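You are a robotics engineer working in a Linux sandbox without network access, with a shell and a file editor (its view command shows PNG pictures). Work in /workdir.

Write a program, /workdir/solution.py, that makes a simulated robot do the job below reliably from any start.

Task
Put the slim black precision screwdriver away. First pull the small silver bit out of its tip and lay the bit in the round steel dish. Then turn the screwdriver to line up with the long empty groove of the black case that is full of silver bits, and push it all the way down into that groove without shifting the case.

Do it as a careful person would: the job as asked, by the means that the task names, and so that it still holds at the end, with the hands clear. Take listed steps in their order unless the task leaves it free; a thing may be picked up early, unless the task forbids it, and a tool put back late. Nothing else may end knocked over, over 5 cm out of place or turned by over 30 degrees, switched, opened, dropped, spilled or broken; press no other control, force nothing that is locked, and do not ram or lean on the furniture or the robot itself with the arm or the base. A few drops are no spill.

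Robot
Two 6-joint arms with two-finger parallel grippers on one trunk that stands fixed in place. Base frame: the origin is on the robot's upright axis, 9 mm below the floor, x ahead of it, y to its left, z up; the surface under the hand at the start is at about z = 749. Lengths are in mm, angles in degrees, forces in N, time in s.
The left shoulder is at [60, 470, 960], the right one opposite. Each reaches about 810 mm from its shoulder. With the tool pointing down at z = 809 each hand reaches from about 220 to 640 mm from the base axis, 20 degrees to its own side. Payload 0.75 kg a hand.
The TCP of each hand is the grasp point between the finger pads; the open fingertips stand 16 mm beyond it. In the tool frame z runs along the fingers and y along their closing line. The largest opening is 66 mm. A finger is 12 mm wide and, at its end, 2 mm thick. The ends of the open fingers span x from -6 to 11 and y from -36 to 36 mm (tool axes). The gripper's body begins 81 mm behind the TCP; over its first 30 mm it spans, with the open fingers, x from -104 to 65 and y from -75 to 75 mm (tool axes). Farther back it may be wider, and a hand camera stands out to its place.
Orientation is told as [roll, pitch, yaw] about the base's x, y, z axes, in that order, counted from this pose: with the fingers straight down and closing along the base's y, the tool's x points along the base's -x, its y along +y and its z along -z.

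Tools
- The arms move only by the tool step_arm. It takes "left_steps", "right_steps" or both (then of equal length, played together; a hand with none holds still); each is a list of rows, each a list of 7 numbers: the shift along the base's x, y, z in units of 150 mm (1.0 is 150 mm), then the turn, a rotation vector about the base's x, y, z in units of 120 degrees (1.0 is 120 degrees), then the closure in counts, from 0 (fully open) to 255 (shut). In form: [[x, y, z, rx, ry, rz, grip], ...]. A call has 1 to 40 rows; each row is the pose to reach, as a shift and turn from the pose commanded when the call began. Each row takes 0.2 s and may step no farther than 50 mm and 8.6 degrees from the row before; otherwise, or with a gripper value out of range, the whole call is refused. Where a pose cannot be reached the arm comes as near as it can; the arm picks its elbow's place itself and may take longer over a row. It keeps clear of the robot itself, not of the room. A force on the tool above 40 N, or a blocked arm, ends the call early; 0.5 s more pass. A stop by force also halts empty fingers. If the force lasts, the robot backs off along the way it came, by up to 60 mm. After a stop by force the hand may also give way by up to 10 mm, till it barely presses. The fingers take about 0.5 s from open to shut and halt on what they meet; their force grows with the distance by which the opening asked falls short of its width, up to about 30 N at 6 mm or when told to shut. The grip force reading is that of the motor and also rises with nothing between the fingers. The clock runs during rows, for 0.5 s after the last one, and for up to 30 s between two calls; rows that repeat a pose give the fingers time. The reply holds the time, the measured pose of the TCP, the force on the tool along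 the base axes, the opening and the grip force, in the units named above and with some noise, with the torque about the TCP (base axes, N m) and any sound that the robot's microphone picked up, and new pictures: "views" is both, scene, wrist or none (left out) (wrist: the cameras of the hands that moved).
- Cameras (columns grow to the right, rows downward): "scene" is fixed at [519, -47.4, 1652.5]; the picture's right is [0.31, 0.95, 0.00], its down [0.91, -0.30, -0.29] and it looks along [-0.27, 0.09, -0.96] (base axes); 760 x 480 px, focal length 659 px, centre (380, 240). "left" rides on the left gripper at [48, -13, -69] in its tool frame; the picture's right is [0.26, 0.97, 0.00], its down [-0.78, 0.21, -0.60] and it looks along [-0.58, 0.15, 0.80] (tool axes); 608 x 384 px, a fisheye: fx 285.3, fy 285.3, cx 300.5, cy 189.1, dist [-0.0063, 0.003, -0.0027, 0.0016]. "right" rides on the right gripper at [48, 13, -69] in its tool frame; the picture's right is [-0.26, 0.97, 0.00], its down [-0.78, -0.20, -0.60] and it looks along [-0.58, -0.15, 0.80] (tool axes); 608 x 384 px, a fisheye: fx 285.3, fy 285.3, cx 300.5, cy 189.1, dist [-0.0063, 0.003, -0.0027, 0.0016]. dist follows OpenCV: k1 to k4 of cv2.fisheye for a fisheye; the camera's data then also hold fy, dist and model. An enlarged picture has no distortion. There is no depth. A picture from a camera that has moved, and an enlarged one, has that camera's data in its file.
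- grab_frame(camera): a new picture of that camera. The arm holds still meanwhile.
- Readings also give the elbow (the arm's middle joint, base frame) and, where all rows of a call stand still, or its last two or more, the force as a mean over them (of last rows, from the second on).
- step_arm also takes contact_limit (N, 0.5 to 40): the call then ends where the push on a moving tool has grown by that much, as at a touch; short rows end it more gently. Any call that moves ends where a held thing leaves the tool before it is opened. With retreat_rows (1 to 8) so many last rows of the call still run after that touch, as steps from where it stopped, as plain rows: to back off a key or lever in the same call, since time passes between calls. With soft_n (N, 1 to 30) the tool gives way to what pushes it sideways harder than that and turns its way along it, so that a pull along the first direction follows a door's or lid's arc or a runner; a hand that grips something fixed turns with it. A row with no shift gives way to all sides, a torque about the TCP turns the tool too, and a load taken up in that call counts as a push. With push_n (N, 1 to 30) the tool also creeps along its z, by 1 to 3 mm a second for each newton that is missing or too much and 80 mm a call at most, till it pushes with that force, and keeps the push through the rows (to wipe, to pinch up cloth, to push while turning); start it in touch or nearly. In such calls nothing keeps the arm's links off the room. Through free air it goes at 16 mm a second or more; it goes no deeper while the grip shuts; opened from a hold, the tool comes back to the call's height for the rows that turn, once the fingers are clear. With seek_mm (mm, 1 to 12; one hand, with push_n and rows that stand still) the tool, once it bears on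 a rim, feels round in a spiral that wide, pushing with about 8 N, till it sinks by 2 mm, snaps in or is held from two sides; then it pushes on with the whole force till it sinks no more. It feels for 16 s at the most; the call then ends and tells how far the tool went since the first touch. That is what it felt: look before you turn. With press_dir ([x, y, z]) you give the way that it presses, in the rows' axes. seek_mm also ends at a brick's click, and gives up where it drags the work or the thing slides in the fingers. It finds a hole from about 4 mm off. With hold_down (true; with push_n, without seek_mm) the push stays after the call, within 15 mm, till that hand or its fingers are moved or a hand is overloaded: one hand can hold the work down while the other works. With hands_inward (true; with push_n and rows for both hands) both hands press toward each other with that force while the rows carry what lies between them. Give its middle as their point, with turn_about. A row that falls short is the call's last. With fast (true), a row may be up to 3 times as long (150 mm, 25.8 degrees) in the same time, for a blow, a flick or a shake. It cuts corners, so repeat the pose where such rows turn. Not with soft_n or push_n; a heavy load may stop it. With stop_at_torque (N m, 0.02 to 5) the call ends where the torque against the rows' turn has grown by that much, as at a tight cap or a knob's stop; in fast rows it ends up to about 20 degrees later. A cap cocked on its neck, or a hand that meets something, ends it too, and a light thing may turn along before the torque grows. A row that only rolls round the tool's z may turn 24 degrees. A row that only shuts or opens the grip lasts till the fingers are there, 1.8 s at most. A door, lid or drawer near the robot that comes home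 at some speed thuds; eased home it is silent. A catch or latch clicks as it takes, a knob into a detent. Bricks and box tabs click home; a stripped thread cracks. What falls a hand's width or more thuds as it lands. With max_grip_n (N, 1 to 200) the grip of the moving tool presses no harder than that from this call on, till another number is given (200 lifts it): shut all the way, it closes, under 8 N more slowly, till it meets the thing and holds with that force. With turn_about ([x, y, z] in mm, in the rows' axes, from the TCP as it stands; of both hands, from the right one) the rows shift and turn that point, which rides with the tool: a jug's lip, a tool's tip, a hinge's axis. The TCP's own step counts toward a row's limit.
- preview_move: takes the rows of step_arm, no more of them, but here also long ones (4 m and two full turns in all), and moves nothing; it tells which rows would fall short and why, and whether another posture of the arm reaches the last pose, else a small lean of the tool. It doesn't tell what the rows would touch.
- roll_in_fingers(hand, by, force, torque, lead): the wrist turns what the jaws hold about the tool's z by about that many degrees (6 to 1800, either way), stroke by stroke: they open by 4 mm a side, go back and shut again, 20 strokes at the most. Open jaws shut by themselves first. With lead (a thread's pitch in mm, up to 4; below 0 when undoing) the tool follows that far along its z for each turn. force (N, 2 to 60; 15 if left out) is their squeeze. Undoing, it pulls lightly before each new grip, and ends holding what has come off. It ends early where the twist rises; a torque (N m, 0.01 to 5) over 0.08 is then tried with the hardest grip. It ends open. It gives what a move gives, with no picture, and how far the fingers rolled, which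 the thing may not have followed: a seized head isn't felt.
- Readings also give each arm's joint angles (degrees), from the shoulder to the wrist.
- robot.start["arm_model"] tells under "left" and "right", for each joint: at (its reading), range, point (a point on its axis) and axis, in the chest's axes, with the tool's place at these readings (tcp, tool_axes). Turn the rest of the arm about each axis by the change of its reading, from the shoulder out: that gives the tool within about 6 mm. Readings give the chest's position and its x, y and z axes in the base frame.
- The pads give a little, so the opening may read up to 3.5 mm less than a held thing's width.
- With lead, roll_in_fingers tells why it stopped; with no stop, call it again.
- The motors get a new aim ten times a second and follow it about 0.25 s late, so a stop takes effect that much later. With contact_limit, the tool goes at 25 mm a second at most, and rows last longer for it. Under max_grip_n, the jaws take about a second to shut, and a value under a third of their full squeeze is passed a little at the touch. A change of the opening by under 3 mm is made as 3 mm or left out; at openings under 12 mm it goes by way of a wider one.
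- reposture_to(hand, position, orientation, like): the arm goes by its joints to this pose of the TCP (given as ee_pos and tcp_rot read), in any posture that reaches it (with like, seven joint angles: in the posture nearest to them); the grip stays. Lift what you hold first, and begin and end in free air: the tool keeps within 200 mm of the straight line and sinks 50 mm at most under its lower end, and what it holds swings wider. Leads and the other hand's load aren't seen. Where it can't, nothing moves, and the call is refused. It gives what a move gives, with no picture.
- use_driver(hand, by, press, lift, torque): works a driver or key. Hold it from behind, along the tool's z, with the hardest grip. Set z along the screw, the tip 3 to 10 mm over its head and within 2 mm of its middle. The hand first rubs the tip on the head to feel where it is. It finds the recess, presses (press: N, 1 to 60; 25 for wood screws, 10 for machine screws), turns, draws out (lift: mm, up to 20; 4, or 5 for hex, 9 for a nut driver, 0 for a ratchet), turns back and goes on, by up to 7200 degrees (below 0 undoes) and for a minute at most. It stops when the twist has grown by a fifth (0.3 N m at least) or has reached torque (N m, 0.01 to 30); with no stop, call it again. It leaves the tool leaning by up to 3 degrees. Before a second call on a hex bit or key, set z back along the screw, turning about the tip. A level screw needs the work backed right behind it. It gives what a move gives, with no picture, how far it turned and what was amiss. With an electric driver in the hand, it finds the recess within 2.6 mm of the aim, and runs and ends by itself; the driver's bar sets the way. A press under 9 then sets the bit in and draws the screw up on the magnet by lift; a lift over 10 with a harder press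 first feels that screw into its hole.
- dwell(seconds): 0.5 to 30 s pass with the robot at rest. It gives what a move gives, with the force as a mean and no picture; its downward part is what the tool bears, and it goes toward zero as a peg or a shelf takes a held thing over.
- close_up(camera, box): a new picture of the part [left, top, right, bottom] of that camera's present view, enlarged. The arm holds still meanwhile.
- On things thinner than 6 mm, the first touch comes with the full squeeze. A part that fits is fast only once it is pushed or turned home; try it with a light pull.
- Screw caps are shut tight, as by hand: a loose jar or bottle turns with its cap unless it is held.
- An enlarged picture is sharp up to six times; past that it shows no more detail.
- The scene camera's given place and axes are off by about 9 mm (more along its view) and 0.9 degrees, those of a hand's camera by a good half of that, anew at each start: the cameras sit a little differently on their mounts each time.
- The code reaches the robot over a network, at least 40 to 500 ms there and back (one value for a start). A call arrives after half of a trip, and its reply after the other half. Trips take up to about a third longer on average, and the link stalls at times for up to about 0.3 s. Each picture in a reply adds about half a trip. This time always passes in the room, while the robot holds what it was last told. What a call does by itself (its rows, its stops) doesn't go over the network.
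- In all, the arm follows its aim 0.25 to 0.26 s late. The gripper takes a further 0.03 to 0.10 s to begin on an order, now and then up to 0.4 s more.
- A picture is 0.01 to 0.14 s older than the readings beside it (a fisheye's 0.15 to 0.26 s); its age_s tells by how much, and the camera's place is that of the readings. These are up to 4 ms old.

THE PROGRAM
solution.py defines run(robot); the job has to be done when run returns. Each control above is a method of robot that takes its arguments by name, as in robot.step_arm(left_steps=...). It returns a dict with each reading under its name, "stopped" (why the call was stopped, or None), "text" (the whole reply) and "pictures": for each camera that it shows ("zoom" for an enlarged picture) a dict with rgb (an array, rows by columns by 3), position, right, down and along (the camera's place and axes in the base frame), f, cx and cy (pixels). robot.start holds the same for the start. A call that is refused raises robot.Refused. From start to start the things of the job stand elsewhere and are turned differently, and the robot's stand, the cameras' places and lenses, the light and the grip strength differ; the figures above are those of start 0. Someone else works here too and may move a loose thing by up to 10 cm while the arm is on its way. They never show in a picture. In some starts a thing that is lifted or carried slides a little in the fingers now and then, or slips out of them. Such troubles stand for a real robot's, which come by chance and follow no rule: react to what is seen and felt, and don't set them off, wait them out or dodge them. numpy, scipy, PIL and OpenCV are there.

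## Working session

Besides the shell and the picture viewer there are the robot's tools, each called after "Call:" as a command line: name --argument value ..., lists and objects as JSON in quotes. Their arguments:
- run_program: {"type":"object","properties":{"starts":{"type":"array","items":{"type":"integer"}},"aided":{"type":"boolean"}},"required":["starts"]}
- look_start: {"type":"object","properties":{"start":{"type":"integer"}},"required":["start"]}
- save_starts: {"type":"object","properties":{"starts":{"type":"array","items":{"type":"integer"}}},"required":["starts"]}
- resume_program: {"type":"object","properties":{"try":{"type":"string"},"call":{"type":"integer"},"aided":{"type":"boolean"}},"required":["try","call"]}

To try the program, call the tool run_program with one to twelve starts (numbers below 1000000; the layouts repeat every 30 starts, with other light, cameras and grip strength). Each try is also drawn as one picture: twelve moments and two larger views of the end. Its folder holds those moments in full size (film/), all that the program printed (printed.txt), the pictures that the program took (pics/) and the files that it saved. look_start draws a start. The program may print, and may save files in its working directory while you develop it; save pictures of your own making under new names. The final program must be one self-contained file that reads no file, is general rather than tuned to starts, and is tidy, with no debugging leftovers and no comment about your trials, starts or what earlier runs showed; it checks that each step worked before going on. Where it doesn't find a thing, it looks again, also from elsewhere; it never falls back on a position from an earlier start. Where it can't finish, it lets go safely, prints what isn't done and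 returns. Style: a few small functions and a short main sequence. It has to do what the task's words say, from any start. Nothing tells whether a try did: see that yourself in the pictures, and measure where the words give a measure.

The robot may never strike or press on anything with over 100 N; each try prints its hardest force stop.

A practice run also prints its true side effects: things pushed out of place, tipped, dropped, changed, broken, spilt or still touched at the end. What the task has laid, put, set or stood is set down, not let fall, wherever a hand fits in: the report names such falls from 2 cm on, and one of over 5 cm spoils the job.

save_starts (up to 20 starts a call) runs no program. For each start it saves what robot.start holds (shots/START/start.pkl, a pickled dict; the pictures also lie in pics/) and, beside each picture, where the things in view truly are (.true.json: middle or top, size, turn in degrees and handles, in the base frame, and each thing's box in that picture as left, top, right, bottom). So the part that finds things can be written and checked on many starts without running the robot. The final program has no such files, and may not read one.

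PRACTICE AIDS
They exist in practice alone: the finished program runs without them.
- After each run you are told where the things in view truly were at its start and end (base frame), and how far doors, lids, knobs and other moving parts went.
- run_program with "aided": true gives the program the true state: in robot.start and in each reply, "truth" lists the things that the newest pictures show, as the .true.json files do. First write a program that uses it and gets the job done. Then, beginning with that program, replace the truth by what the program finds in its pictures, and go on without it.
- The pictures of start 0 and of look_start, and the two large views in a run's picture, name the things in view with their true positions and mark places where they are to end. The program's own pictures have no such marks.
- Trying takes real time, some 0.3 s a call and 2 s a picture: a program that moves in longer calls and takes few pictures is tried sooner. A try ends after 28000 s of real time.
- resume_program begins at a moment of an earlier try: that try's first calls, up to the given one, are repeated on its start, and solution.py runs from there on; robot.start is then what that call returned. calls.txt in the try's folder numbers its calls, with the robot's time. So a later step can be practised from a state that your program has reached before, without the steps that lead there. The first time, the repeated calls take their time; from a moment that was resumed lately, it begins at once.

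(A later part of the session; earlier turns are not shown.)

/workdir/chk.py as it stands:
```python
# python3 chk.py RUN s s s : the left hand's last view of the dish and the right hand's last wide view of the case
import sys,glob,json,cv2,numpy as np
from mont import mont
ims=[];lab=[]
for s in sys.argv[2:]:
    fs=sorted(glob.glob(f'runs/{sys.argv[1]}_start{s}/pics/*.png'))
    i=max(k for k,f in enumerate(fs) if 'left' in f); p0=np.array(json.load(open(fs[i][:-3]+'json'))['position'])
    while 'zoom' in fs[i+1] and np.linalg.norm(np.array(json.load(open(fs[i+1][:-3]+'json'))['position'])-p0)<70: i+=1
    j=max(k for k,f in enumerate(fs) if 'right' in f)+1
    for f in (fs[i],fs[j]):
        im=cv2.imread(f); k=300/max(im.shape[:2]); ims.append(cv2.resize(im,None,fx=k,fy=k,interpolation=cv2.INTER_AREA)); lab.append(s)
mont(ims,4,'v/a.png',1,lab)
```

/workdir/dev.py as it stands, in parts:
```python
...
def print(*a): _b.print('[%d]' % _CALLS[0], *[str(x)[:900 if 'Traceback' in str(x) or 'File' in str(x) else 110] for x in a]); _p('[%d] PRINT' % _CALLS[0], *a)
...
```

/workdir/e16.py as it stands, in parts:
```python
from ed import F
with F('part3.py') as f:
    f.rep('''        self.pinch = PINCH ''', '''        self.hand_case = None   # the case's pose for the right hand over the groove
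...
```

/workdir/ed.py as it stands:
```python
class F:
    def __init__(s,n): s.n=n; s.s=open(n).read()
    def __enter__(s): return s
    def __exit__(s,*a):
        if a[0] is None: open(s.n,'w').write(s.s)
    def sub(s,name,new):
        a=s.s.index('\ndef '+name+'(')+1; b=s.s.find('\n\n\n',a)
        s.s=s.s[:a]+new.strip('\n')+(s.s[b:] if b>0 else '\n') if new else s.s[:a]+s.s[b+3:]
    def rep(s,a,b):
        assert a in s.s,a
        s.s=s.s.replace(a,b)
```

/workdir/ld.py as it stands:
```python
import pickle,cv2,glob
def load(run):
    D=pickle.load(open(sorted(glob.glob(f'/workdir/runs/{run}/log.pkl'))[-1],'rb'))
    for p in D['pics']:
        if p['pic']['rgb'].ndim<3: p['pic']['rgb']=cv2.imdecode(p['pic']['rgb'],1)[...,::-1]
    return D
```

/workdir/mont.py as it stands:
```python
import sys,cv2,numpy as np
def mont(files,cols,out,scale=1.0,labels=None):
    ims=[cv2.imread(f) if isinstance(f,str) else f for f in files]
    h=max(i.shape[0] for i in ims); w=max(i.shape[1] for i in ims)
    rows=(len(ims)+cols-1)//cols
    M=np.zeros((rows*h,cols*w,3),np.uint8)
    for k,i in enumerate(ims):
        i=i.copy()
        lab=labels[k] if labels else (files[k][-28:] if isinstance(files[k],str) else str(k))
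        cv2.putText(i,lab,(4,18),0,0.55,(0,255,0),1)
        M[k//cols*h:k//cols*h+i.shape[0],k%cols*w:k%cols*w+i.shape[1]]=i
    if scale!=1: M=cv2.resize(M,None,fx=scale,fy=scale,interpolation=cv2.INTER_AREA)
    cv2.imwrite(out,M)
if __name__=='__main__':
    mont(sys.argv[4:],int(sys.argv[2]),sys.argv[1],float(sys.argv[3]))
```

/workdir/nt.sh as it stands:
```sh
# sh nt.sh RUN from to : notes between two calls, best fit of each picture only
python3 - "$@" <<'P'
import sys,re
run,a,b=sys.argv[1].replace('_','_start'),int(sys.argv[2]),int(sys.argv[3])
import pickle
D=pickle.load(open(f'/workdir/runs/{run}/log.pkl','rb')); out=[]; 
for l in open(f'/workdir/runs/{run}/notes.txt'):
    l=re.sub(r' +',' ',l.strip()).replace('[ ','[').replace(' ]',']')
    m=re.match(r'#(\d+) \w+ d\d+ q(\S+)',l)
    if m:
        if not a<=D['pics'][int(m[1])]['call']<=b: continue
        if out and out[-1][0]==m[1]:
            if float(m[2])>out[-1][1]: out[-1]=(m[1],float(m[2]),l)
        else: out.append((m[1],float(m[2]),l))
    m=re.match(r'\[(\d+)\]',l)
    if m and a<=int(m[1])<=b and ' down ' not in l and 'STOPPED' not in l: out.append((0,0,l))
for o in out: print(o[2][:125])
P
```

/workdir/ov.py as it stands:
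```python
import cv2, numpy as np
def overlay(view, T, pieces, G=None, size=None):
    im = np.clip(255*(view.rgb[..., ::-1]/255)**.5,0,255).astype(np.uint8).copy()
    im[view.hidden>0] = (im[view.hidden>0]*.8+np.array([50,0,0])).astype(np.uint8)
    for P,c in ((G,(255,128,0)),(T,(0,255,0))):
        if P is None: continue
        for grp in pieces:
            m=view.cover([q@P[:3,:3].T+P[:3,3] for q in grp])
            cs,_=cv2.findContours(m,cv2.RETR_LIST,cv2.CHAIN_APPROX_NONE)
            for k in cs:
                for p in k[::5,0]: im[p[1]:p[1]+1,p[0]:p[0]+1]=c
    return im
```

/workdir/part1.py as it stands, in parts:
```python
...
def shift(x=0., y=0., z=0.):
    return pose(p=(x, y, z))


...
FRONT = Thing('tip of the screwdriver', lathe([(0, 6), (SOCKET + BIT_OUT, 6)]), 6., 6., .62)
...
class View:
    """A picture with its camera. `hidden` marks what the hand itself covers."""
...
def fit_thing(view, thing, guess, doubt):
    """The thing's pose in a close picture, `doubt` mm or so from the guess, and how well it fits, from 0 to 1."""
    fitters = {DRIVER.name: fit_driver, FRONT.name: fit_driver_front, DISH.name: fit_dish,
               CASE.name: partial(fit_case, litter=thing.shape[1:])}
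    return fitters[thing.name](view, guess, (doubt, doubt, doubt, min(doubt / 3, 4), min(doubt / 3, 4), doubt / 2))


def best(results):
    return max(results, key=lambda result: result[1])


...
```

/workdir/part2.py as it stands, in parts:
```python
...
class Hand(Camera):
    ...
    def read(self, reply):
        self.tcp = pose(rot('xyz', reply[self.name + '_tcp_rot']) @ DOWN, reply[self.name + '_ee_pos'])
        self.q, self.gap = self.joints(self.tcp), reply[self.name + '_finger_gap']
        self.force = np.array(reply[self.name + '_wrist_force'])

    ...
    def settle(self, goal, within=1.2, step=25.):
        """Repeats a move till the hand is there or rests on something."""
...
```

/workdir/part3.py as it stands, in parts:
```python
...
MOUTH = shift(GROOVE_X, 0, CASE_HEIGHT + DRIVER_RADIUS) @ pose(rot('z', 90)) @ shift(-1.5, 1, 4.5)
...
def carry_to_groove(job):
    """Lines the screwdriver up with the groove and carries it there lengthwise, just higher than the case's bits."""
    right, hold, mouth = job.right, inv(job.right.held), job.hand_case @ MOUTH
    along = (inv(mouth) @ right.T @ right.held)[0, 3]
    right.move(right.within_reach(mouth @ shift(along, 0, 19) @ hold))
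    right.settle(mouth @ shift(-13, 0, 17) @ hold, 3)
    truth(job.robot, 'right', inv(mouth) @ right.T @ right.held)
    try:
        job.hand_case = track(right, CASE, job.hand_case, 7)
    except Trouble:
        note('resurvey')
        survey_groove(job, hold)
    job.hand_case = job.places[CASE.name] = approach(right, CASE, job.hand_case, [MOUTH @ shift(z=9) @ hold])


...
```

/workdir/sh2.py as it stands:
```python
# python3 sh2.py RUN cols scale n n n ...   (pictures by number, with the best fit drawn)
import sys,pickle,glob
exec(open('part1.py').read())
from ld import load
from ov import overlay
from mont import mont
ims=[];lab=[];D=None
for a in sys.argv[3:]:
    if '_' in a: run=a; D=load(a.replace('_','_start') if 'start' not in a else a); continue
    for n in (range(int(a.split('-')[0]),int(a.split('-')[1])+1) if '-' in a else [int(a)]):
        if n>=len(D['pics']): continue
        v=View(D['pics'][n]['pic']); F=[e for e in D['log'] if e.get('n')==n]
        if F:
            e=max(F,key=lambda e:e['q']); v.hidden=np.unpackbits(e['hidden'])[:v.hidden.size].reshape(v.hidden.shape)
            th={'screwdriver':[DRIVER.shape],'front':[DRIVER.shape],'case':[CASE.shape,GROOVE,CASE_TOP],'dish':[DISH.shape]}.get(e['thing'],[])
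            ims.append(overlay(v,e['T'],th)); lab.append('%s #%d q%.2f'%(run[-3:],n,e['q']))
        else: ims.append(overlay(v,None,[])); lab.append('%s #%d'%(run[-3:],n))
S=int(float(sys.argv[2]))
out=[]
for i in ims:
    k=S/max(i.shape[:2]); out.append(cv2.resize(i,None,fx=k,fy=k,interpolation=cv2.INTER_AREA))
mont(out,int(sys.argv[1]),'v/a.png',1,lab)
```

Call:
run_program --starts '[89,90,91,92,93,107,108]' --aided true

```text
start 89: the program ran to its end; ended at 312 s after 214 calls; force stops 0; side effects: none; picture: runs/055_start89/film.png
truly, at the start (base frame, mm): precision screwdriver middle [457.0, 27.0, 749.0], turned 1.0 degrees; steel parts dish middle [442.0, 161.0, 758.0], turned -22.0 degrees; bit case groove top [355.0, -112.0, 750.0], turned 162.0 degrees; nut socket bit middle [372.0, -173.0, 764.0], turned 162.0 degrees; nut socket bit middle [386.0, -177.0, 764.0], turned 162.0 degrees; nut socket bit middle [359.0, -168.0, 764.0], turned 162.0 degrees; nut socket bit middle [400.0, -182.0, 764.0], turned 162.0 degrees; nut socket bit middle [414.0, -186.0, 764.0], turned 162.0 degrees; thick hex bit middle [376.0, -162.0, 764.0], turned 162.0 degrees; thick hex bit middle [390.0, -167.0, 764.0], turned 162.0 degrees; thick hex bit middle [362.0, -158.0, 764.0], turned 162.0 degrees; thick hex bit middle [403.0, -171.0, 764.0], turned 162.0 degrees; thin hex bit middle [379.0, -152.0, 764.0], turned 162.0 degrees; thin hex bit middle [393.0, -157.0, 764.0], turned 162.0 degrees; thin hex bit middle [366.0, -147.0, 764.0], turned 162.0 degrees; thick hex bit middle [417.0, -176.0, 764.0], turned 162.0 degrees
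truly, at the end (base frame, mm): precision screwdriver middle [352.0, -115.0, 756.0], turned 161.0 degrees; steel parts dish middle [442.0, 161.0, 758.0], turned -22.0 degrees; bit case groove top [355.0, -112.0, 750.0], turned 162.0 degrees; pliers middle [590.0, -574.0, 751.0], turned 97.0 degrees; nut socket bit middle [372.0, -173.0, 764.0], turned 162.0 degrees; nut socket bit middle [386.0, -177.0, 764.0], turned 162.0 degrees; nut socket bit middle [359.0, -168.0, 764.0], turned 162.0 degrees; nut socket bit middle [400.0, -182.0, 764.0], turned 162.0 degrees; nut socket bit middle [414.0, -186.0, 764.0], turned 162.0 degrees; brass tip cleaner middle [580.0, 641.0, 755.0], turned 177.0 degrees; motor driver board middle [579.0, 381.0, 748.0], turned -3.0 degrees; thick hex bit middle [376.0, -162.0, 764.0], turned 162.0 degrees; thick hex bit middle [390.0, -167.0, 764.0], turned 162.0 degrees; thick hex bit middle [403.0, -171.0, 764.0], turned 162.0 degrees; thick hex bit middle [417.0, -176.0, 764.0], turned 162.0 degrees; thin hex bit middle [379.0, -152.0, 764.0], turned 162.0 degrees
truly, parts that move: checker test button slides from 0 (shut) to 2 (open) mm: -0 at the start, -0 to -0 on the way, -0 at the end; charger start button slides from 0 (shut) to 2 (open) mm: -0 at the start, -0 to -0 on the way, -0 at the end

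start 90: the program ran to its end; ended at 235 s after 181 calls; force stops 0; side effects: none; picture: runs/055_start90/film.png
truly, at the start (base frame, mm): precision screwdriver middle [449.0, 29.0, 755.0], turned 7.0 degrees; steel parts dish middle [447.0, 133.0, 764.0], turned 165.0 degrees; bit case groove top [362.0, -120.0, 756.0], turned 168.0 degrees; nut socket bit middle [371.0, -175.0, 770.0], turned 168.0 degrees; nut socket bit middle [385.0, -178.0, 770.0], turned 168.0 degrees; nut socket bit middle [400.0, -181.0, 770.0], turned 168.0 degrees; nut socket bit middle [414.0, -184.0, 770.0], turned 168.0 degrees; thick hex bit middle [374.0, -164.0, 770.0], turned 168.0 degrees; thick hex bit middle [388.0, -167.0, 770.0], turned 168.0 degrees; thick hex bit middle [402.0, -170.0, 770.0], turned 168.0 degrees; thin hex bit middle [376.0, -154.0, 770.0], turned 168.0 degrees; thin hex bit middle [390.0, -157.0, 770.0], turned 168.0 degrees; nut socket bit middle [428.0, -187.0, 770.0], turned 168.0 degrees; thick hex bit middle [416.0, -174.0, 770.0], turned 168.0 degrees; thin hex bit middle [404.0, -160.0, 770.0], turned 168.0 degrees; flat-tip bit middle [378.0, -143.0, 770.0], turned 168.0 degrees
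truly, at the end (base frame, mm): precision screwdriver middle [363.0, -118.0, 763.0], turned -11.0 degrees; steel parts dish middle [445.0, 133.0, 764.0], turned 165.0 degrees; bit case groove top [362.0, -119.0, 756.0], turned 168.0 degrees; motor driver board middle [534.0, 394.0, 755.0], turned 3.0 degrees; soldering iron stand middle [575.0, 486.0, 772.0], turned 3.0 degrees; nut socket bit middle [371.0, -175.0, 770.0], turned 168.0 degrees; nut socket bit middle [385.0, -178.0, 770.0], turned 168.0 degrees; nut socket bit middle [400.0, -181.0, 770.0], turned 168.0 degrees; nut socket bit middle [414.0, -184.0, 770.0], turned 168.0 degrees; nut socket bit middle [428.0, -187.0, 770.0], turned 168.0 degrees; thick hex bit middle [374.0, -164.0, 770.0], turned 168.0 degrees; thick hex bit middle [388.0, -167.0, 770.0], turned 168.0 degrees; thick hex bit middle [402.0, -170.0, 770.0], turned 168.0 degrees; thick hex bit middle [416.0, -173.0, 770.0], turned 168.0 degrees; thin hex bit middle [376.0, -153.0, 770.0], turned 168.0 degrees; thick hex bit middle [430.0, -176.0, 770.0], turned 168.0 degrees
truly, parts that move: checker test button slides from 0 (shut) to 2 (open) mm: -0 at the start, -0 to -0 on the way, -0 at the end; charger start button slides from 0 (shut) to 2 (open) mm: -0 at the start, -0 to -0 on the way, -0 at the end
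[59] pull_bit: the left arm was stopped: stopped in row 4 (left hand): the held thing left the tool; the commanded

start 91: the program ran to its end; ended at 240 s after 169 calls; force stops 0; side effects: none; picture: runs/055_start91/film.png
truly, at the start (base frame, mm): precision screwdriver middle [478.0, 7.0, 744.0], turned 3.0 degrees; steel parts dish middle [342.0, 250.0, 752.0], turned 93.0 degrees; bit case groove top [380.0, -135.0, 744.0], turned 163.0 degrees; nut socket bit middle [427.0, -204.0, 758.0], turned 163.0 degrees; nut socket bit middle [413.0, -199.0, 758.0], turned 163.0 degrees; nut socket bit middle [399.0, -195.0, 758.0], turned 163.0 degrees; nut socket bit middle [385.0, -191.0, 758.0], turned 163.0 degrees; kitchen scale tare button middle [574.0, -276.0, 756.0], slid to -0.0 (shut 0.0, open 2.0); thick hex bit middle [388.0, -181.0, 758.0], turned 163.0 degrees; thin hex bit middle [391.0, -170.0, 758.0], turned 163.0 degrees; nut socket bit middle [429.0, -147.0, 758.0], turned 163.0 degrees; flat-tip bit middle [394.0, -160.0, 758.0], turned 163.0 degrees; nut socket bit middle [415.0, -143.0, 758.0], turned 163.0 degrees; pointed bit middle [398.0, -149.0, 758.0], turned 163.0 degrees; nut socket bit middle [401.0, -139.0, 758.0], turned 163.0 degrees; bit case middle [414.0, -146.0, 747.0], turned 163.0 degrees
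truly, at the end (base frame, mm): precision screwdriver middle [381.0, -137.0, 751.0], turned 73.0 degrees; steel parts dish middle [341.0, 250.0, 752.0], turned 93.0 degrees; bit case groove top [380.0, -135.0, 744.0], turned 163.0 degrees; cross-head bit middle [340.0, 248.0, 753.0], turned -7.0 degrees; nut socket bit middle [385.0, -191.0, 758.0], turned 163.0 degrees; nut socket bit middle [399.0, -195.0, 758.0], turned 163.0 degrees; nut socket bit middle [413.0, -199.0, 758.0], turned 163.0 degrees; nut socket bit middle [427.0, -204.0, 758.0], turned 163.0 degrees; nut socket bit middle [440.0, -208.0, 758.0], turned 163.0 degrees; thick hex bit middle [388.0, -181.0, 758.0], turned 163.0 degrees; thick hex bit middle [402.0, -185.0, 758.0], turned 163.0 degrees; thick hex bit middle [416.0, -189.0, 758.0], turned 163.0 degrees; thick hex bit middle [430.0, -193.0, 758.0], turned 163.0 degrees; thick hex bit middle [444.0, -197.0, 758.0], turned 163.0 degrees; thin hex bit middle [391.0, -170.0, 758.0], turned 163.0 degrees; thin hex bit middle [405.0, -174.0, 758.0], turned 163.0 degrees
truly, parts that move: kitchen scale tare button slides from 0 (shut) to 2 (open) mm: -0 at the start, -0 to -0 on the way, -0 at the end; charger start button slides from 0 (shut) to 2 (open) mm: -0 at the start, -0 to -0 on the way, -0 at the end; checker test button slides from 0 (shut) to 2 (open) mm: -0 at the start, -0 to -0 on the way, -0 at the end

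start 92: the program ran to its end; ended at 271 s after 179 calls; force stops 0; side effects: none; picture: runs/055_start92/film.png
truly, at the start (base frame, mm): precision screwdriver middle [467.0, 92.0, 748.0], turned 10.0 degrees; steel parts dish middle [420.0, 387.0, 757.0], turned 12.0 degrees; bit case groove top [386.0, -60.0, 749.0], turned 170.0 degrees; nut socket bit middle [397.0, -115.0, 763.0], turned 170.0 degrees; nut socket bit middle [411.0, -118.0, 763.0], turned 170.0 degrees; nut socket bit middle [426.0, -120.0, 763.0], turned 170.0 degrees; nut socket bit middle [440.0, -123.0, 763.0], turned 170.0 degrees; thick hex bit middle [399.0, -104.0, 763.0], turned 170.0 degrees; thick hex bit middle [413.0, -107.0, 763.0], turned 170.0 degrees; thick hex bit middle [428.0, -109.0, 763.0], turned 170.0 degrees; nut socket bit middle [454.0, -125.0, 763.0], turned 170.0 degrees; thin hex bit middle [401.0, -94.0, 763.0], turned 170.0 degrees; thin hex bit middle [415.0, -96.0, 763.0], turned 170.0 degrees; thick hex bit middle [442.0, -112.0, 763.0], turned 170.0 degrees; thin hex bit middle [429.0, -99.0, 763.0], turned 170.0 degrees; flat-tip bit middle [403.0, -83.0, 763.0], turned 170.0 degrees
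truly, at the end (base frame, mm): precision screwdriver middle [387.0, -60.0, 755.0], turned 80.0 degrees; steel parts dish middle [419.0, 387.0, 757.0], turned 12.0 degrees; bit case groove top [386.0, -60.0, 749.0], turned 170.0 degrees; cross-head bit middle [419.0, 386.0, 758.0], turned -162.0 degrees; motor driver board middle [537.0, 460.0, 747.0], turned 5.0 degrees; brass tip cleaner middle [500.0, 718.0, 754.0], turned -175.0 degrees; solder reel middle [535.0, 656.0, 753.0], turned 25.0 degrees; soldering iron stand middle [575.0, 553.0, 766.0], turned 5.0 degrees; soldering iron middle [606.0, 556.0, 777.0], turned 8.0 degrees; solder wick spool middle [571.0, 721.0, 746.0], turned 55.0 degrees; charger start button middle [641.0, 373.0, 770.0], slid to -0.0 (shut 0.0, open 2.0)
truly, parts that move: checker test button slides from 0 (shut) to 2 (open) mm: -0 at the start, -0 to -0 on the way, -0 at the end; charger start button slides from 0 (shut) to 2 (open) mm: -0 at the start, -0 to -0 on the way, -0 at the end
[97] pull_bit: the left hand does not see the tip of the screwdriver

start 93: the program ran to its end; ended at 337 s after 198 calls; force stops 0; side effects: none; picture: runs/055_start93/film.png
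truly, at the start (base frame, mm): precision screwdriver middle [503.0, 31.0, 736.0], turned 8.0 degrees; steel parts dish middle [357.0, 233.0, 745.0], turned -21.0 degrees; bit case groove top [416.0, -119.0, 737.0], turned 168.0 degrees; nut socket bit middle [426.0, -174.0, 751.0], turned 168.0 degrees; nut socket bit middle [440.0, -177.0, 751.0], turned 168.0 degrees; nut socket bit middle [454.0, -180.0, 751.0], turned 168.0 degrees; nut socket bit middle [469.0, -183.0, 751.0], turned 168.0 degrees; thick hex bit middle [428.0, -163.0, 751.0], turned 168.0 degrees; thick hex bit middle [443.0, -166.0, 751.0], turned 168.0 degrees; nut socket bit middle [483.0, -186.0, 751.0], turned 168.0 degrees; thick hex bit middle [457.0, -170.0, 751.0], turned 168.0 degrees; thin hex bit middle [431.0, -153.0, 751.0], turned 168.0 degrees; pointed bit middle [435.0, -131.0, 751.0], turned 168.0 degrees; nut socket bit middle [438.0, -121.0, 751.0], turned 168.0 degrees; nut socket bit middle [452.0, -124.0, 751.0], turned 168.0 degrees; nut socket bit middle [466.0, -127.0, 751.0], turned 168.0 degrees
truly, at the end (base frame, mm): precision screwdriver middle [417.0, -117.0, 743.0], turned 78.0 degrees; steel parts dish middle [356.0, 233.0, 745.0], turned -22.0 degrees; bit case groove top [417.0, -119.0, 737.0], turned 168.0 degrees; cross-head bit middle [354.0, 227.0, 746.0], turned 168.0 degrees; motor driver board middle [586.0, 396.0, 736.0], turned 3.0 degrees; nut socket bit middle [427.0, -174.0, 751.0], turned 168.0 degrees; soldering iron stand middle [626.0, 488.0, 754.0], turned 3.0 degrees; nut socket bit middle [441.0, -177.0, 751.0], turned 168.0 degrees; nut socket bit middle [469.0, -183.0, 751.0], turned 168.0 degrees
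truly, parts that move: checker test button slides from 0 (shut) to 2 (open) mm: -0 at the start, -0 to -0 on the way, -0 at the end; charger start button slides from 0 (shut) to 2 (open) mm: -0 at the start, -0 to -0 on the way, -0 at the end; kitchen scale tare button slides from 0 (shut) to 2 (open) mm: -0 at the start, -0 to -0 on the way, -0 at the end

start 107: the program ran to its end; ended at 247 s after 191 calls; force stops 0; side effects: none; picture: runs/055_start107/film.png
truly, at the start (base frame, mm): precision screwdriver middle [486.0, 99.0, 754.0], turned 8.0 degrees; steel parts dish middle [425.0, 291.0, 762.0], turned 20.0 degrees; bit case groove top [401.0, -52.0, 755.0], turned 168.0 degrees; nut socket bit middle [411.0, -107.0, 769.0], turned 169.0 degrees; thick hex bit middle [414.0, -96.0, 769.0], turned 168.0 degrees; thin hex bit middle [416.0, -85.0, 769.0], turned 168.0 degrees; nut socket bit middle [426.0, -110.0, 769.0], turned 168.0 degrees; thick hex bit middle [428.0, -99.0, 769.0], turned 168.0 degrees; pointed bit middle [420.0, -64.0, 769.0], turned 168.0 degrees; nut socket bit middle [422.0, -53.0, 769.0], turned 169.0 degrees; thin hex bit middle [430.0, -88.0, 769.0], turned 168.0 degrees; nut socket bit middle [440.0, -112.0, 769.0], turned 168.0 degrees; nut socket bit middle [437.0, -56.0, 769.0], turned 168.0 degrees; thick hex bit middle [442.0, -102.0, 769.0], turned 168.0 degrees; nut socket bit middle [454.0, -115.0, 769.0], turned 168.0 degrees; nut socket bit middle [451.0, -59.0, 769.0], turned 169.0 degrees
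truly, at the end (base frame, mm): precision screwdriver middle [402.0, -52.0, 761.0], turned 78.0 degrees; steel parts dish middle [425.0, 291.0, 762.0], turned 20.0 degrees; bit case groove top [401.0, -52.0, 755.0], turned 168.0 degrees; cross-head bit middle [429.0, 285.0, 763.0], turned 1.0 degrees; motor driver board middle [566.0, 465.0, 753.0], turned 3.0 degrees; soldering iron stand middle [606.0, 557.0, 771.0], turned 3.0 degrees
truly, parts that move: checker test button slides from 0 (shut) to 2 (open) mm: -0 at the start, -0 to -0 on the way, -0 at the end; charger start button slides from 0 (shut) to 2 (open) mm: -0 at the start, -0 to -0 on the way, -0 at the end

start 108: the program ran to its end; ended at 331 s after 206 calls; force stops 0; side effects: none; picture: runs/055_start108/film.png
truly, at the start (base frame, mm): precision screwdriver middle [503.0, 147.0, 737.0], turned 12.0 degrees; steel parts dish middle [494.0, 367.0, 746.0], turned 43.0 degrees; bit case groove top [426.0, -8.0, 738.0], turned 171.0 degrees; nut socket bit middle [439.0, -63.0, 752.0], turned 171.0 degrees; thick hex bit middle [441.0, -52.0, 752.0], turned 171.0 degrees; thin hex bit middle [443.0, -41.0, 752.0], turned 171.0 degrees; nut socket bit middle [454.0, -65.0, 752.0], turned 171.0 degrees; flat-tip bit middle [444.0, -30.0, 752.0], turned 171.0 degrees; thick hex bit middle [455.0, -54.0, 752.0], turned 171.0 degrees; pointed bit middle [446.0, -20.0, 752.0], turned 171.0 degrees; nut socket bit middle [447.0, -9.0, 752.0], turned 171.0 degrees; thin hex bit middle [457.0, -43.0, 752.0], turned 171.0 degrees; nut socket bit middle [468.0, -67.0, 752.0], turned 171.0 degrees; flat-tip bit middle [459.0, -33.0, 752.0], turned 171.0 degrees; checker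 test button middle [627.0, 271.0, 759.0], slid to -0.0 (shut 0.0, open 2.0); pointed bit middle [460.0, -22.0, 752.0], turned 171.0 degrees
truly, at the end (base frame, mm): precision screwdriver middle [426.0, -9.0, 745.0], turned 21.0 degrees; steel parts dish middle [493.0, 367.0, 746.0], turned 44.0 degrees; bit case groove top [426.0, -9.0, 738.0], turned 171.0 degrees; cross-head bit middle [497.0, 367.0, 747.0], turned 15.0 degrees; motor driver board middle [564.0, 516.0, 736.0], turned 6.0 degrees; soldering iron stand middle [599.0, 610.0, 754.0], turned 6.0 degrees; brass tip cleaner middle [520.0, 772.0, 743.0], turned 6.0 degrees; solder reel middle [556.0, 712.0, 742.0], turned 26.0 degrees
truly, parts that move: checker test button slides from 0 (shut) to 2 (open) mm: -0 at the start, -0 to -0 on the way, -0 at the end; charger start button slides from 0 (shut) to 2 (open) mm: -0 at the start, -0 to -0 on the way, -0 at the end; kitchen scale tare button slides from 0 (shut) to 2 (open) mm: -0 at the start, -0 to -0 on the way, -0 at the end
[147] lay_bit: the bit is not seen in the dish
```

```bash
cd /workdir && for s in 89 90 91 92 93 107 108; do echo "== $s"; grep -E 'TRUE.*seen|resurvey|felt|push |held q' runs/055_start$s/notes.txt | sed 's/  */ /g;s/groove \[[^]]*\]//' | tail -6|cut -c1-90; done; sh nt.sh 055_92 85 112; sh nt.sh 055_108 130 165; python3 chk.py 055 89 90
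```

```text
== 89
[147] TRUE [-13.9 0.7 45. ] 89  seen-true [ 1.3 -0.1 0.9]
[148] resurvey
[171] TRUE [-0.3 1. 38. ] 89  seen-true [ 1.4 -0.4 -0.4]
[172] held q 1.0 0.46 11.3 [-5.9 0.9 -6.3] [-5.4 0.6 -6.4] [ 1.3 -0.7 -0. ]
[181] TRUE [-1.6 -1.6 27. ] 90  seen-true [0.1 0.3 0.1]
[208] felt [-37.2 -0.1 19.6] [ 6.8 7.8 12.8]
== 90
[136] held q 0.85 0.96 11.4 [-5.8 -0.6 -5.4] [-6.2 -0.6 -5.9] [-0.1 -0. -0.6]
[141] TRUE [-13.1 -0.7 44. ] 92  seen-true [-1.3 1.2 2.2]
[150] TRUE [ 0.2 -1. 36. ] 92  seen-true [-0.8 0.9 1.8]
[151] held q 1.0 0.28 11.4 [-6.9 -0.6 -5.9] [-5. -0.3 -7.8] [-1.3 -2.2 -0.8]
[154] TRUE [ 1. 0.2 26. ] 92  seen-true [-0.9 0.7 2.1]
[175] felt [-32.5 -0.9 20. ] [11.7 9.1 15.2]
== 91
[129] held q 0.9 0.94 11.6 [-5.6 -0.1 -5.6] [-6. -0.2 -5.6] [ 1.9 0.9 -0.5]
[134] TRUE [-11.1 -1.3 46. ] 90  seen-true [-0.8 0.6 -0.3]
[139] TRUE [ 1. 0.3 38. ] 91  seen-true [-0.6 1. -0.2]
[140] held q 0.65 0.51 11.6 [-7.1 -0.1 -5.6] [-2.8 -2.1 -6.3] [ 1.7 -3.5 -0.7]
[142] TRUE [ 0.3 -1. 29. ] 91  seen-true [ 0.5 0.7 -0.4]
[163] felt [-35.5 0.5 20.6] [ 8.5 8.8 13.9]
== 92
[139] held q 0.9 0.97 11.5 [-7.6 -0.4 -6.4] [-7.7 -0.4 -6.7] [0.3 0.9 0. ]
[143] TRUE [-12.5 1.9 42. ] 92  seen-true [-0.4 -0.4 1.4]
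[150] TRUE [ 0.2 -1. 37. ] 91  seen-true [-0. 0.5 0.6]
[151] held q 1.0 0.53 11.5 [-8.4 -0.2 -6.7] [-3.3 -2.1 -8.4] [ 2.1 -4.3 0.5]
[154] TRUE [ 0.2 -1. 28. ] 91  seen-true [0.4 0.3 0.7]
[173] felt [-34.7 0.1 20.5] [ 3.5 3.8 12.5]
== 93
[149] held q 0.75 0.96 11.4 [-13.3 -0.2 -5.7] [-13.2 -0.5 -6. ] [-0.1 2.3 -0.4]
[155] TRUE [-9.2 0.1 47. ] 90  seen-true [-2.4 0.4 -0.9]
[162] TRUE [ 1.4 -1.7 38. ] 91  seen-true [-1.9 0.5 0.3]
[163] held q 0.8 0.37 11.4 [-13.8 -0.5 -6. ] [-9.1 0.4 -7.7] [ 2.2 -1.6 -0.8]
[168] TRUE [ 2.2 -0.6 29. ] 91  seen-true [-1.5 0. -0.1]
[192] felt [-34.3 1.3 20.2] [ 9.6 9.2 14.1]
== 107
[140] held q 1.0 0.93 11.4 [-8.4 0.1 -5.8] [-8. 0. -6.4] [ 1. -1. -0.1]
[144] TRUE [-13.1 -0.7 43. ] 91  seen-true [-1.1 1. 1.8]
[155] TRUE [ 0.8 1.2 37. ] 90  seen-true [-1.5 -0.1 0.5]
[156] held q 0.95 0.66 11.4 [-8.6 -0. -6.4] [-11.2 -1.2 -3.8] [-0.1 -0.1 -1.5]
[159] TRUE [-0. 0. 28.] 90  seen-true [-0.5 0.3 0.7]
[185] felt [-36.1 0.7 19.2] [ 7.9 9.8 13.3]
== 108
[164] held q 0.7 0.94 11.4 [-5.4 -0.5 -5.6] [-5.7 -0.4 -6. ] [-0.1 0.7 -0.2]
[167] TRUE [-12.2 0.1 46. ] 91  seen-true [0.1 0.4 1.2]
[173] TRUE [-0. 0. 35.] 91  seen-true [-0.9 0.2 0.6]
[174] held q 1.0 0.43 11.4 [-6.9 -0.5 -6. ] [-6.6 0.2 -7.5] [-2.6 1.2 0.4]
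[177] TRUE [-1. -0.2 27. ] 91  seen-true [1. 0.8 1.7]
[200] felt [-35.1 0.6 20.8] [11.6 19.2 8.7]
[88] at grasp [-8. -0.1 -3.3] want [-8. 0. -3.9] [-1.1 -3.3 11.5]
[92] held q 0.95 0.97 11.5 [-9. 0.2 -3.9] [-7.5 -0.2 -5.8] [0.4 -0.3 -0.2]
[97] PRINT pull_bit: the left hand does not see the tip of the screwdriver
[101] held q 1.0 0.98 11.5 [-7.5 -0.3 -5.8] [-7.7 -0.2 -6.4] [0.5 0.6 -0.1]
#43 dish d4 q0.99 [487.6 374. 742.9] [-0.7 0.6 -0.3] [1.5 -0.7 -0.1]
[140] in dish 3.0 [1.1 0.8 -1.7]
#44 dish d10 q1.00 [484.8 374.6 742.9] [-2.6 1.1 0.] [1.9 -1.2 0.2]
[144] #45 bit [-42.7 29.6 22.5 6.2 48.7] 0.21 0.49 0.76
[144] #45 bit [-42.9 29.5 22.7 6.5 49.4] 0.18 0.67 0.76
[144] #45 bit [-43. 29. 23.4 7.1 50.9] 0.15 0.65 0.77
[144] #45 bit [-43. 29.1 23.4 7.4 51.1] 0.13 0.67 0.76
#46 dish d10 q1.00 [484. 374.3 744.1] [-3.4 0.8 1.2] [1.5 -1.5 0.1]
[147] PRINT lay_bit: the bit is not seen in the dish
#49 dish d12 q1.00 [485.1 374.4 742.9] [1.1 0.9 0.] [2. -1.2 -0.]
#50 dish d5 q1.00 [485.6 373. 743.6] [0.5 -1.3 0.7] [0.7 -0.5 -0.]
#51 dish d10 q1.00 [484.1 373.9 742.9] [-1.1 1.5 -0.6] [1.9 -1.2 -0.]
[157] #52 bit [-45.4 26.1 14.3 5.9 52.4] 0.15 0.48 0.76
[157] #52 bit [-23. 45.4 13.9 6.6 27.3] 0.13 0.46 0.76
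[157] #52 bit [-45.5 26.1 14.5 6.3 53.5] 0.13 0.56 0.76
[157] #52 bit [-45.4 26.1 14.7 6.8 53.7] 0.11 0.64 0.76
[157] #52 bit [-21.5 46. 17.1 7.4 24.9] 0.09 0.48 0.76
#53 dish d10 q1.00 [483.3 373.4 744.6] [-1.9 1. 1.] [1.5 -1.5 -0.]
[160] #54 bit [3.5 -0.9 7.9 19.9 23.6] 0.25 0.6 0.96
[160] == done lay_bit
[164] held q 0.7 0.94 11.4 [-5.4 -0.5 -5.6] [-5.7 -0.4 -6.] [-0.1 0.7 -0.2]Traceback (most recent call last):
  File "/workdir/chk.py", line 10, in <module>
    for f in (fs[i],fs[j]):
                    ~~^^^
IndexError: list index out of range
```

View /workdir/v/a.png

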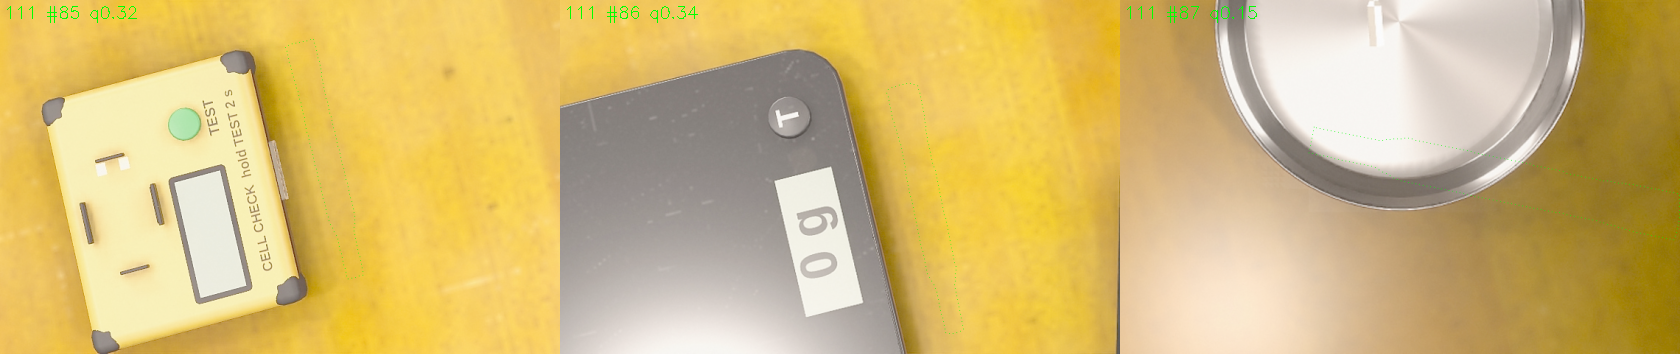

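```bash
cd /workdir && cat chk.py; ls runs/055_start89/pics | tail -30 | tr '\n' ' '; sh nt.sh 055_89 8 30;  sh nt.sh 055_89 140 172
```

```text
# python3 chk.py RUN s s s : the left hand's last view of the dish and the right hand's last wide view of the case
import sys,glob,json,cv2,numpy as np
from mont import mont
ims=[];lab=[]
for s in sys.argv[2:]:
    fs=sorted(glob.glob(f'runs/{sys.argv[1]}_start{s}/pics/*.png'))
    i=max(k for k,f in enumerate(fs) if 'left' in f); p0=np.array(json.load(open(fs[i][:-3]+'json'))['position'])
    while 'zoom' in fs[i+1] and np.linalg.norm(np.array(json.load(open(fs[i+1][:-3]+'json'))['position'])-p0)<70: i+=1
    j=max(k for k,f in enumerate(fs) if 'right' in f)+1
    for f in (fs[i],fs[j]):
        im=cv2.imread(f); k=300/max(im.shape[:2]); ims.append(cv2.resize(im,None,fx=k,fy=k,interpolation=cv2.INTER_AREA)); lab.append(s)
mont(ims,4,'v/a.png',1,lab)
181_zoom.json 181_zoom.png 182_zoom.json 182_zoom.png 185_zoom.json 185_zoom.png 190_zoom.json 190_zoom.png 200_zoom.json 200_zoom.png 201_right.json 201_right.png 202_zoom.json 202_zoom.png 212_right.json 212_right.png 214_right.json 214_right.png 218_right.json 218_right.png 219_zoom.json 219_zoom.png 222_zoom.json 222_zoom.png 231_zoom.json 231_zoom.png 242_right.json 242_right.png 245_right.json 245_right.png [8] == done measure_fingers
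#6 case d12 q0.99 [370.7 -132.4 726.8] [0.7 -3.4 -13.2] [0.3 0.7 2.]
#11 case d12 q0.76 [387.4 -116.9 753.5] [16.6 15.3 13.5] [-0.8 -0.7 1.6]
#13 case d12 q0.98 [378.1 -132.8 747.8] [2.4 5.5 -14.2] [-1.2 -0.2 -1.]
#14 case d6 q0.82 [377.4 -131.1 748.2] [-0.7 1.7 0.4] [0. -0.1 0.1]
#15 case d6 q0.76 [377.9 -130.3 749.1] [0.5 0.7 0.9] [0.1 -0.1 -0.]
#17 case d12 q0.99 [370.7 -132.4 726.9] [0.7 -3.4 -13.1] [0.3 0.7 2.]
#19 screw d12 q0.98 [456.6 36.2 744.5] [-0.4 -1.3 -1.5] [0.1 -4.5 2.4]
[142] held q 0.92 0.92 11.4 [-6.7 0.8 -6.] [-6.7 0.9 -6.3] [2.1 0. -0.2]
[147] TRUE [-13.9 0.7 45.] 89 groove [355. -112. 162.] seen-true [1.3 -0.1 0.9]
#44 case d7 q0.00 [378.2 -129.8 749.6] [0.2 0.6 0.5] [-0.1 0.1 0.1]
[148] resurvey
#49 case d12 q0.97 [378.1 -133.3 747.7] [-1.9 -0.6 -26.6] [-1.4 0.3 2.]
#50 case d7 q0.88 [377.8 -131.4 748.4] [-0.3 1.9 0.7] [-0.1 -0.6 0.]
#51 case d6 q0.89 [378.2 -130.4 749.1] [0.4 1. 0.7] [0.2 -0.2 0.]
#52 case d5 q0.80 [378.6 -130.2 749.7] [0.4 0.2 -2.3] [0.1 -0. -0.]
[171] TRUE [-0.3 1. 38.] 89 groove [355. -112. 162.] seen-true [1.4 -0.4 -0.4]
[172] held q 1.0 0.46 11.3 [-5.9 0.9 -6.3] [-5.4 0.6 -6.4] [1.3 -0.7 -0.]
```

```bash
cd /workdir && for s in 90 91 92 93 107 108; do grep -A1 -E 'TRUE.*seen' runs/055_start$s/notes.txt | sed 's/  */ /g' | grep case; done;  python3 sh2.py 3 560 055_89 15 44 52
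```

```text
 #47 case d7 q0.97 [ 404.9 -130.1 747.9] [ 0. -0.2 0. ] [-0.1 -0.2 -0.1]
 #42 case d7 q0.95 [ 410.7 -141.6 738.4] [-0. -0. 0.2] [0.1 0.3 0.1]
 #45 case d7 q0.92 [419.4 -69.1 736.4] [0.4 0.3 0.2] [ 0.1 -0. 0. ]
 #45 case d7 q0.88 [ 461.2 -122. 734.8] [-0.2 -0.8 -0.2] [0.2 0.1 0.1]
 #44 case d7 q0.96 [430.9 -56.1 740.1] [-1.2 1.4 1.1] [0.5 0.3 0.2]
 #56 case d7 q0.97 [461. -24.2 725.8] [0.1 0.6 0.2] [-0. -0.4 -0. ]
```

View /workdir/v/a.png

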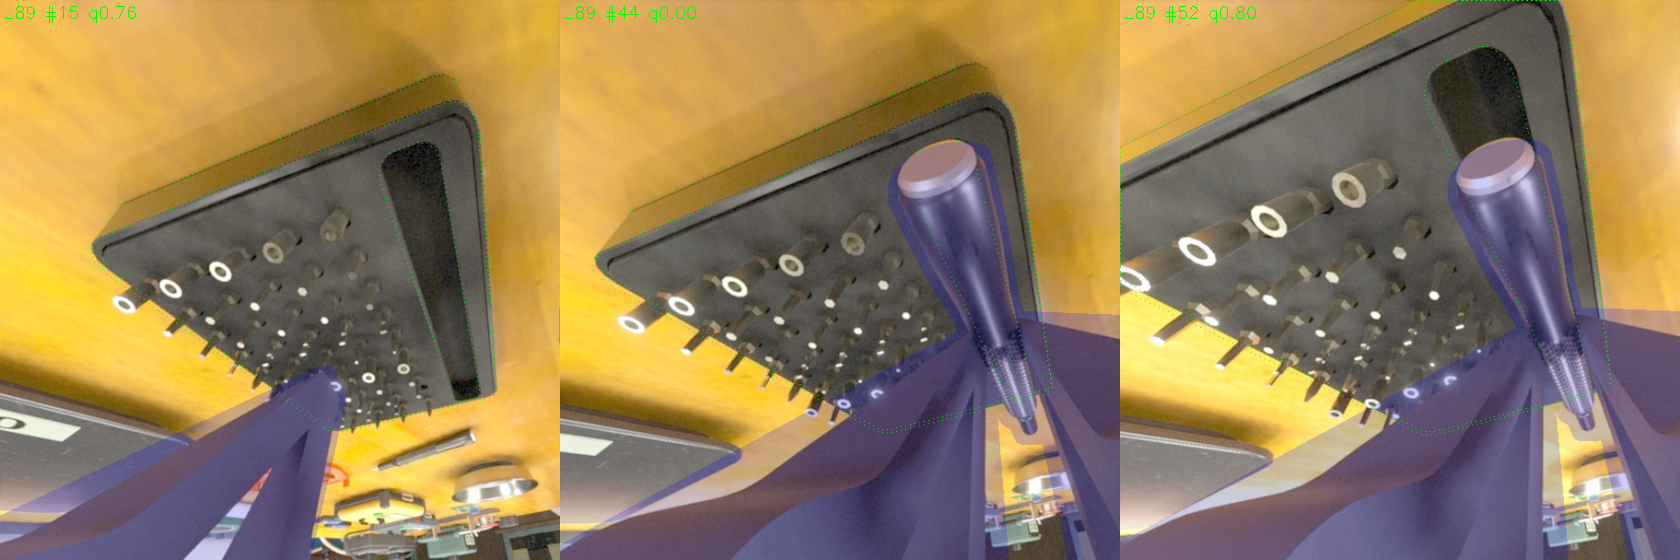

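```bash
cd /workdir && python3 - <<'P'
from ed import F
with F('part3.py') as f:
    f.rep("right.settle(mouth @ shift(-13, 0, 17) @ hold, 3)", "right.settle(mouth @ shift(5, 0, 17) @ hold, 3)")
    f.rep("[MOUTH @ shift(z=9) @ hold])", "[MOUTH @ shift(2, 0, 9) @ hold])")
with F('chk.py') as f:
    f.rep("j=max(k for k,f in enumerate(fs) if 'right' in f)+1", "j=max(k for k,f in enumerate(fs[:-1]) if 'right' in f and 'zoom' in fs[k+1])+1")
P
sh nt.sh 055_92 93 105 | head; grep -n '#3[0-2] ' runs/055_start92/notes.txt | head; python3 - <<'P'
import pickle
D=pickle.load(open('/workdir/runs/055_start92/log.pkl','rb'))
print([(i,p['call']) for i,p in enumerate(D['pics']) if 90<p['call']<110])
for e in D['log']:
    if e.get('thing','').startswith('tip') and e['doubt']==15: print(e['n'], round(e['q'],2), e['T'][:3,3].round(1), (e['T']-e['guess'])[:3,3].round(1))
P
```

```text
[97] PRINT pull_bit: the left hand does not see the tip of the screwdriver
[101] held q 1.0 0.98 11.5 [-7.5 -0.3 -5.8] [-7.7 -0.2 -6.4] [0.5 0.6 -0.1]
72:   #31 in hand
74:   #32 tip o d15 q0.65 [286.3  56.1 795.8] [-17.1  10.2 -17.9] [ 2.  -0.6 -3.8]
75:   #32 tip o d15 q0.73 [285.9  56.5 792.8] [  1.8   5.4 -21. ] [ 5.4 -1.7 -4.4]
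[(29, 92), (30, 97), (31, 101), (32, 105), (33, 109)]
30 0.38 [277.   37.1 782.6] [-25.9  -8.4 -32.3]
30 0.43 [292.3  16.2 826.1] [-29.9 -24.1  11.3]
30 0.39 [293.1  56.2 804.4] [  9.5   5.6 -10.4]
30 0.47 [290.2  11.8 820.8] [ -7.6 -14.3   5.9]
30 0.42 [290.5  12.9 822.1] [-26.7  -8.    7.2]
30 0.5 [290.5  13.5 822.6] [ 12.  -17.8   7.7]
30 0.19 [297.1  64.  820.8] [-11.   -0.8   6.1]
30 0.22 [295.3  59.8 817.4] [-32.1   0.2   2.7]
30 0.22 [293.9  56.6 814.2] [  5.2 -13.3  -0.6]
32 0.65 [286.3  56.1 795.8] [-17.1  10.2 -17.9]
32 0.4 [291.9  15.5 821. ] [-30.8 -25.1   7.2]
32 0.73 [285.9  56.5 792.8] [  1.8   5.4 -21. ]
32 0.46 [287.9   9.5 809.9] [-10.1 -17.1  -3.6]
32 0.48 [292.2  16.  820.1] [-25.2  -5.3   6.7]
32 0.49 [287.7   9.1 809.7] [  9.  -22.7  -3.8]
32 0.2 [293.4  54.6 805.8] [-15.2 -10.5  -8.3]
32 0.23 [293.6  54.5 807.5] [-34.4  -5.4  -6.7]
32 0.2 [293.2  54.2 805.6] [  3.9 -16.3  -8.6]
```

```bash
cd /workdir && cat > t37.py <<'P'
import sys,glob,pickle,time
exec(open('part1.py').read())
from ld import load
def note(*a): pass
rows=[]
for d in sorted(glob.glob('runs/05[2-5]_*/log.pkl'))+sorted(glob.glob('runs/04[4-9]_*/log.pkl')):
    D=pickle.load(open(d,'rb')); by={}
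    for e in D['log']:
        if e.get('thing','').startswith('tip') and e['doubt']==15: by.setdefault(e['n'],[]).append(e)
    for n,E in by.items():
        if len(E)==9:
            b=max(E,key=lambda e:e['q']); rows.append((round(b['q'],2),d.split('/')[1],n,(inv(E[0]['guess'])@b['T'])[:3,3].round(0), sum(e['q']>b['q']-.08 for e in E)))
rows.sort(key=lambda r:r[0]); print(len(rows))
for r in rows[:8]: print(r)
print(np.abs([r[3] for r in rows]).max(0), np.bincount([r[4] for r in rows]))
for r in rows[:3]:
    D=load(r[1]); E=[e for e in D['log'] if e.get('n')==r[2]]; v=View(D['pics'][r[2]]['pic']); v.hidden=np.unpackbits(E[0]['hidden'])[:v.hidden.size].reshape(v.hidden.shape)
    for z in (0,-20,20):
        t=time.time(); R=[fit_thing(v,FRONT,E[0]['guess']@shift(x,y,z),15) for x in (0,-20,20) for y in (0,-20,20)]
        T,q=best(R); print(r[1],r[2],z,round(q,2),(inv(E[0]['guess'])@T)[:3,3].round(0),round(time.time()-t,1))
P
python3 t37.py
```

```text
56
(np.float64(0.5), '055_start92', 30, array([-34.,   4.,   8.]), np.int64(4))
(np.float64(0.73), '055_start92', 32, array([  5.,  20., -21.]), np.int64(1))
(np.float64(0.82), '052_start86', 41, array([  8.,  12., -13.]), np.int64(6))
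(np.float64(0.82), '054_start86', 44, array([  8.,  11., -13.]), np.int64(6))
(np.float64(0.84), '052_start83', 30, array([11.,  1., -7.]), np.int64(3))
(np.float64(0.85), '053_start86', 30, array([  8.,  12., -13.]), np.int64(6))
(np.float64(0.85), '054_start83', 77, array([11.,  2., -7.]), np.int64(3))
(np.float64(0.86), '053_start83', 41, array([11.,  1., -7.]), np.int64(3))
[34. 24. 21.] [ 0  2  0  5  4  2  8 13 10 12]
055_start92 30 0 0.53 [-34.   4.   8.] 1.4
055_start92 30 -20 0.58 [-16. -59.  10.] 1.4
055_start92 30 20 0.6 [  5.  20. -17.] 1.4
055_start92 32 0 0.71 [  5.  20. -20.] 1.4
055_start92 32 -20 0.52 [-38.   4.  -1.] 1.4
055_start92 32 20 0.47 [17. 10. 31.] 1.4
052_start86 41 0 0.83 [  8.  12. -13.] 1.5
052_start86 41 -20 0.81 [  8.  12. -13.] 1.4
052_start86 41 20 0.82 [  9.  12. -11.] 1.4
```

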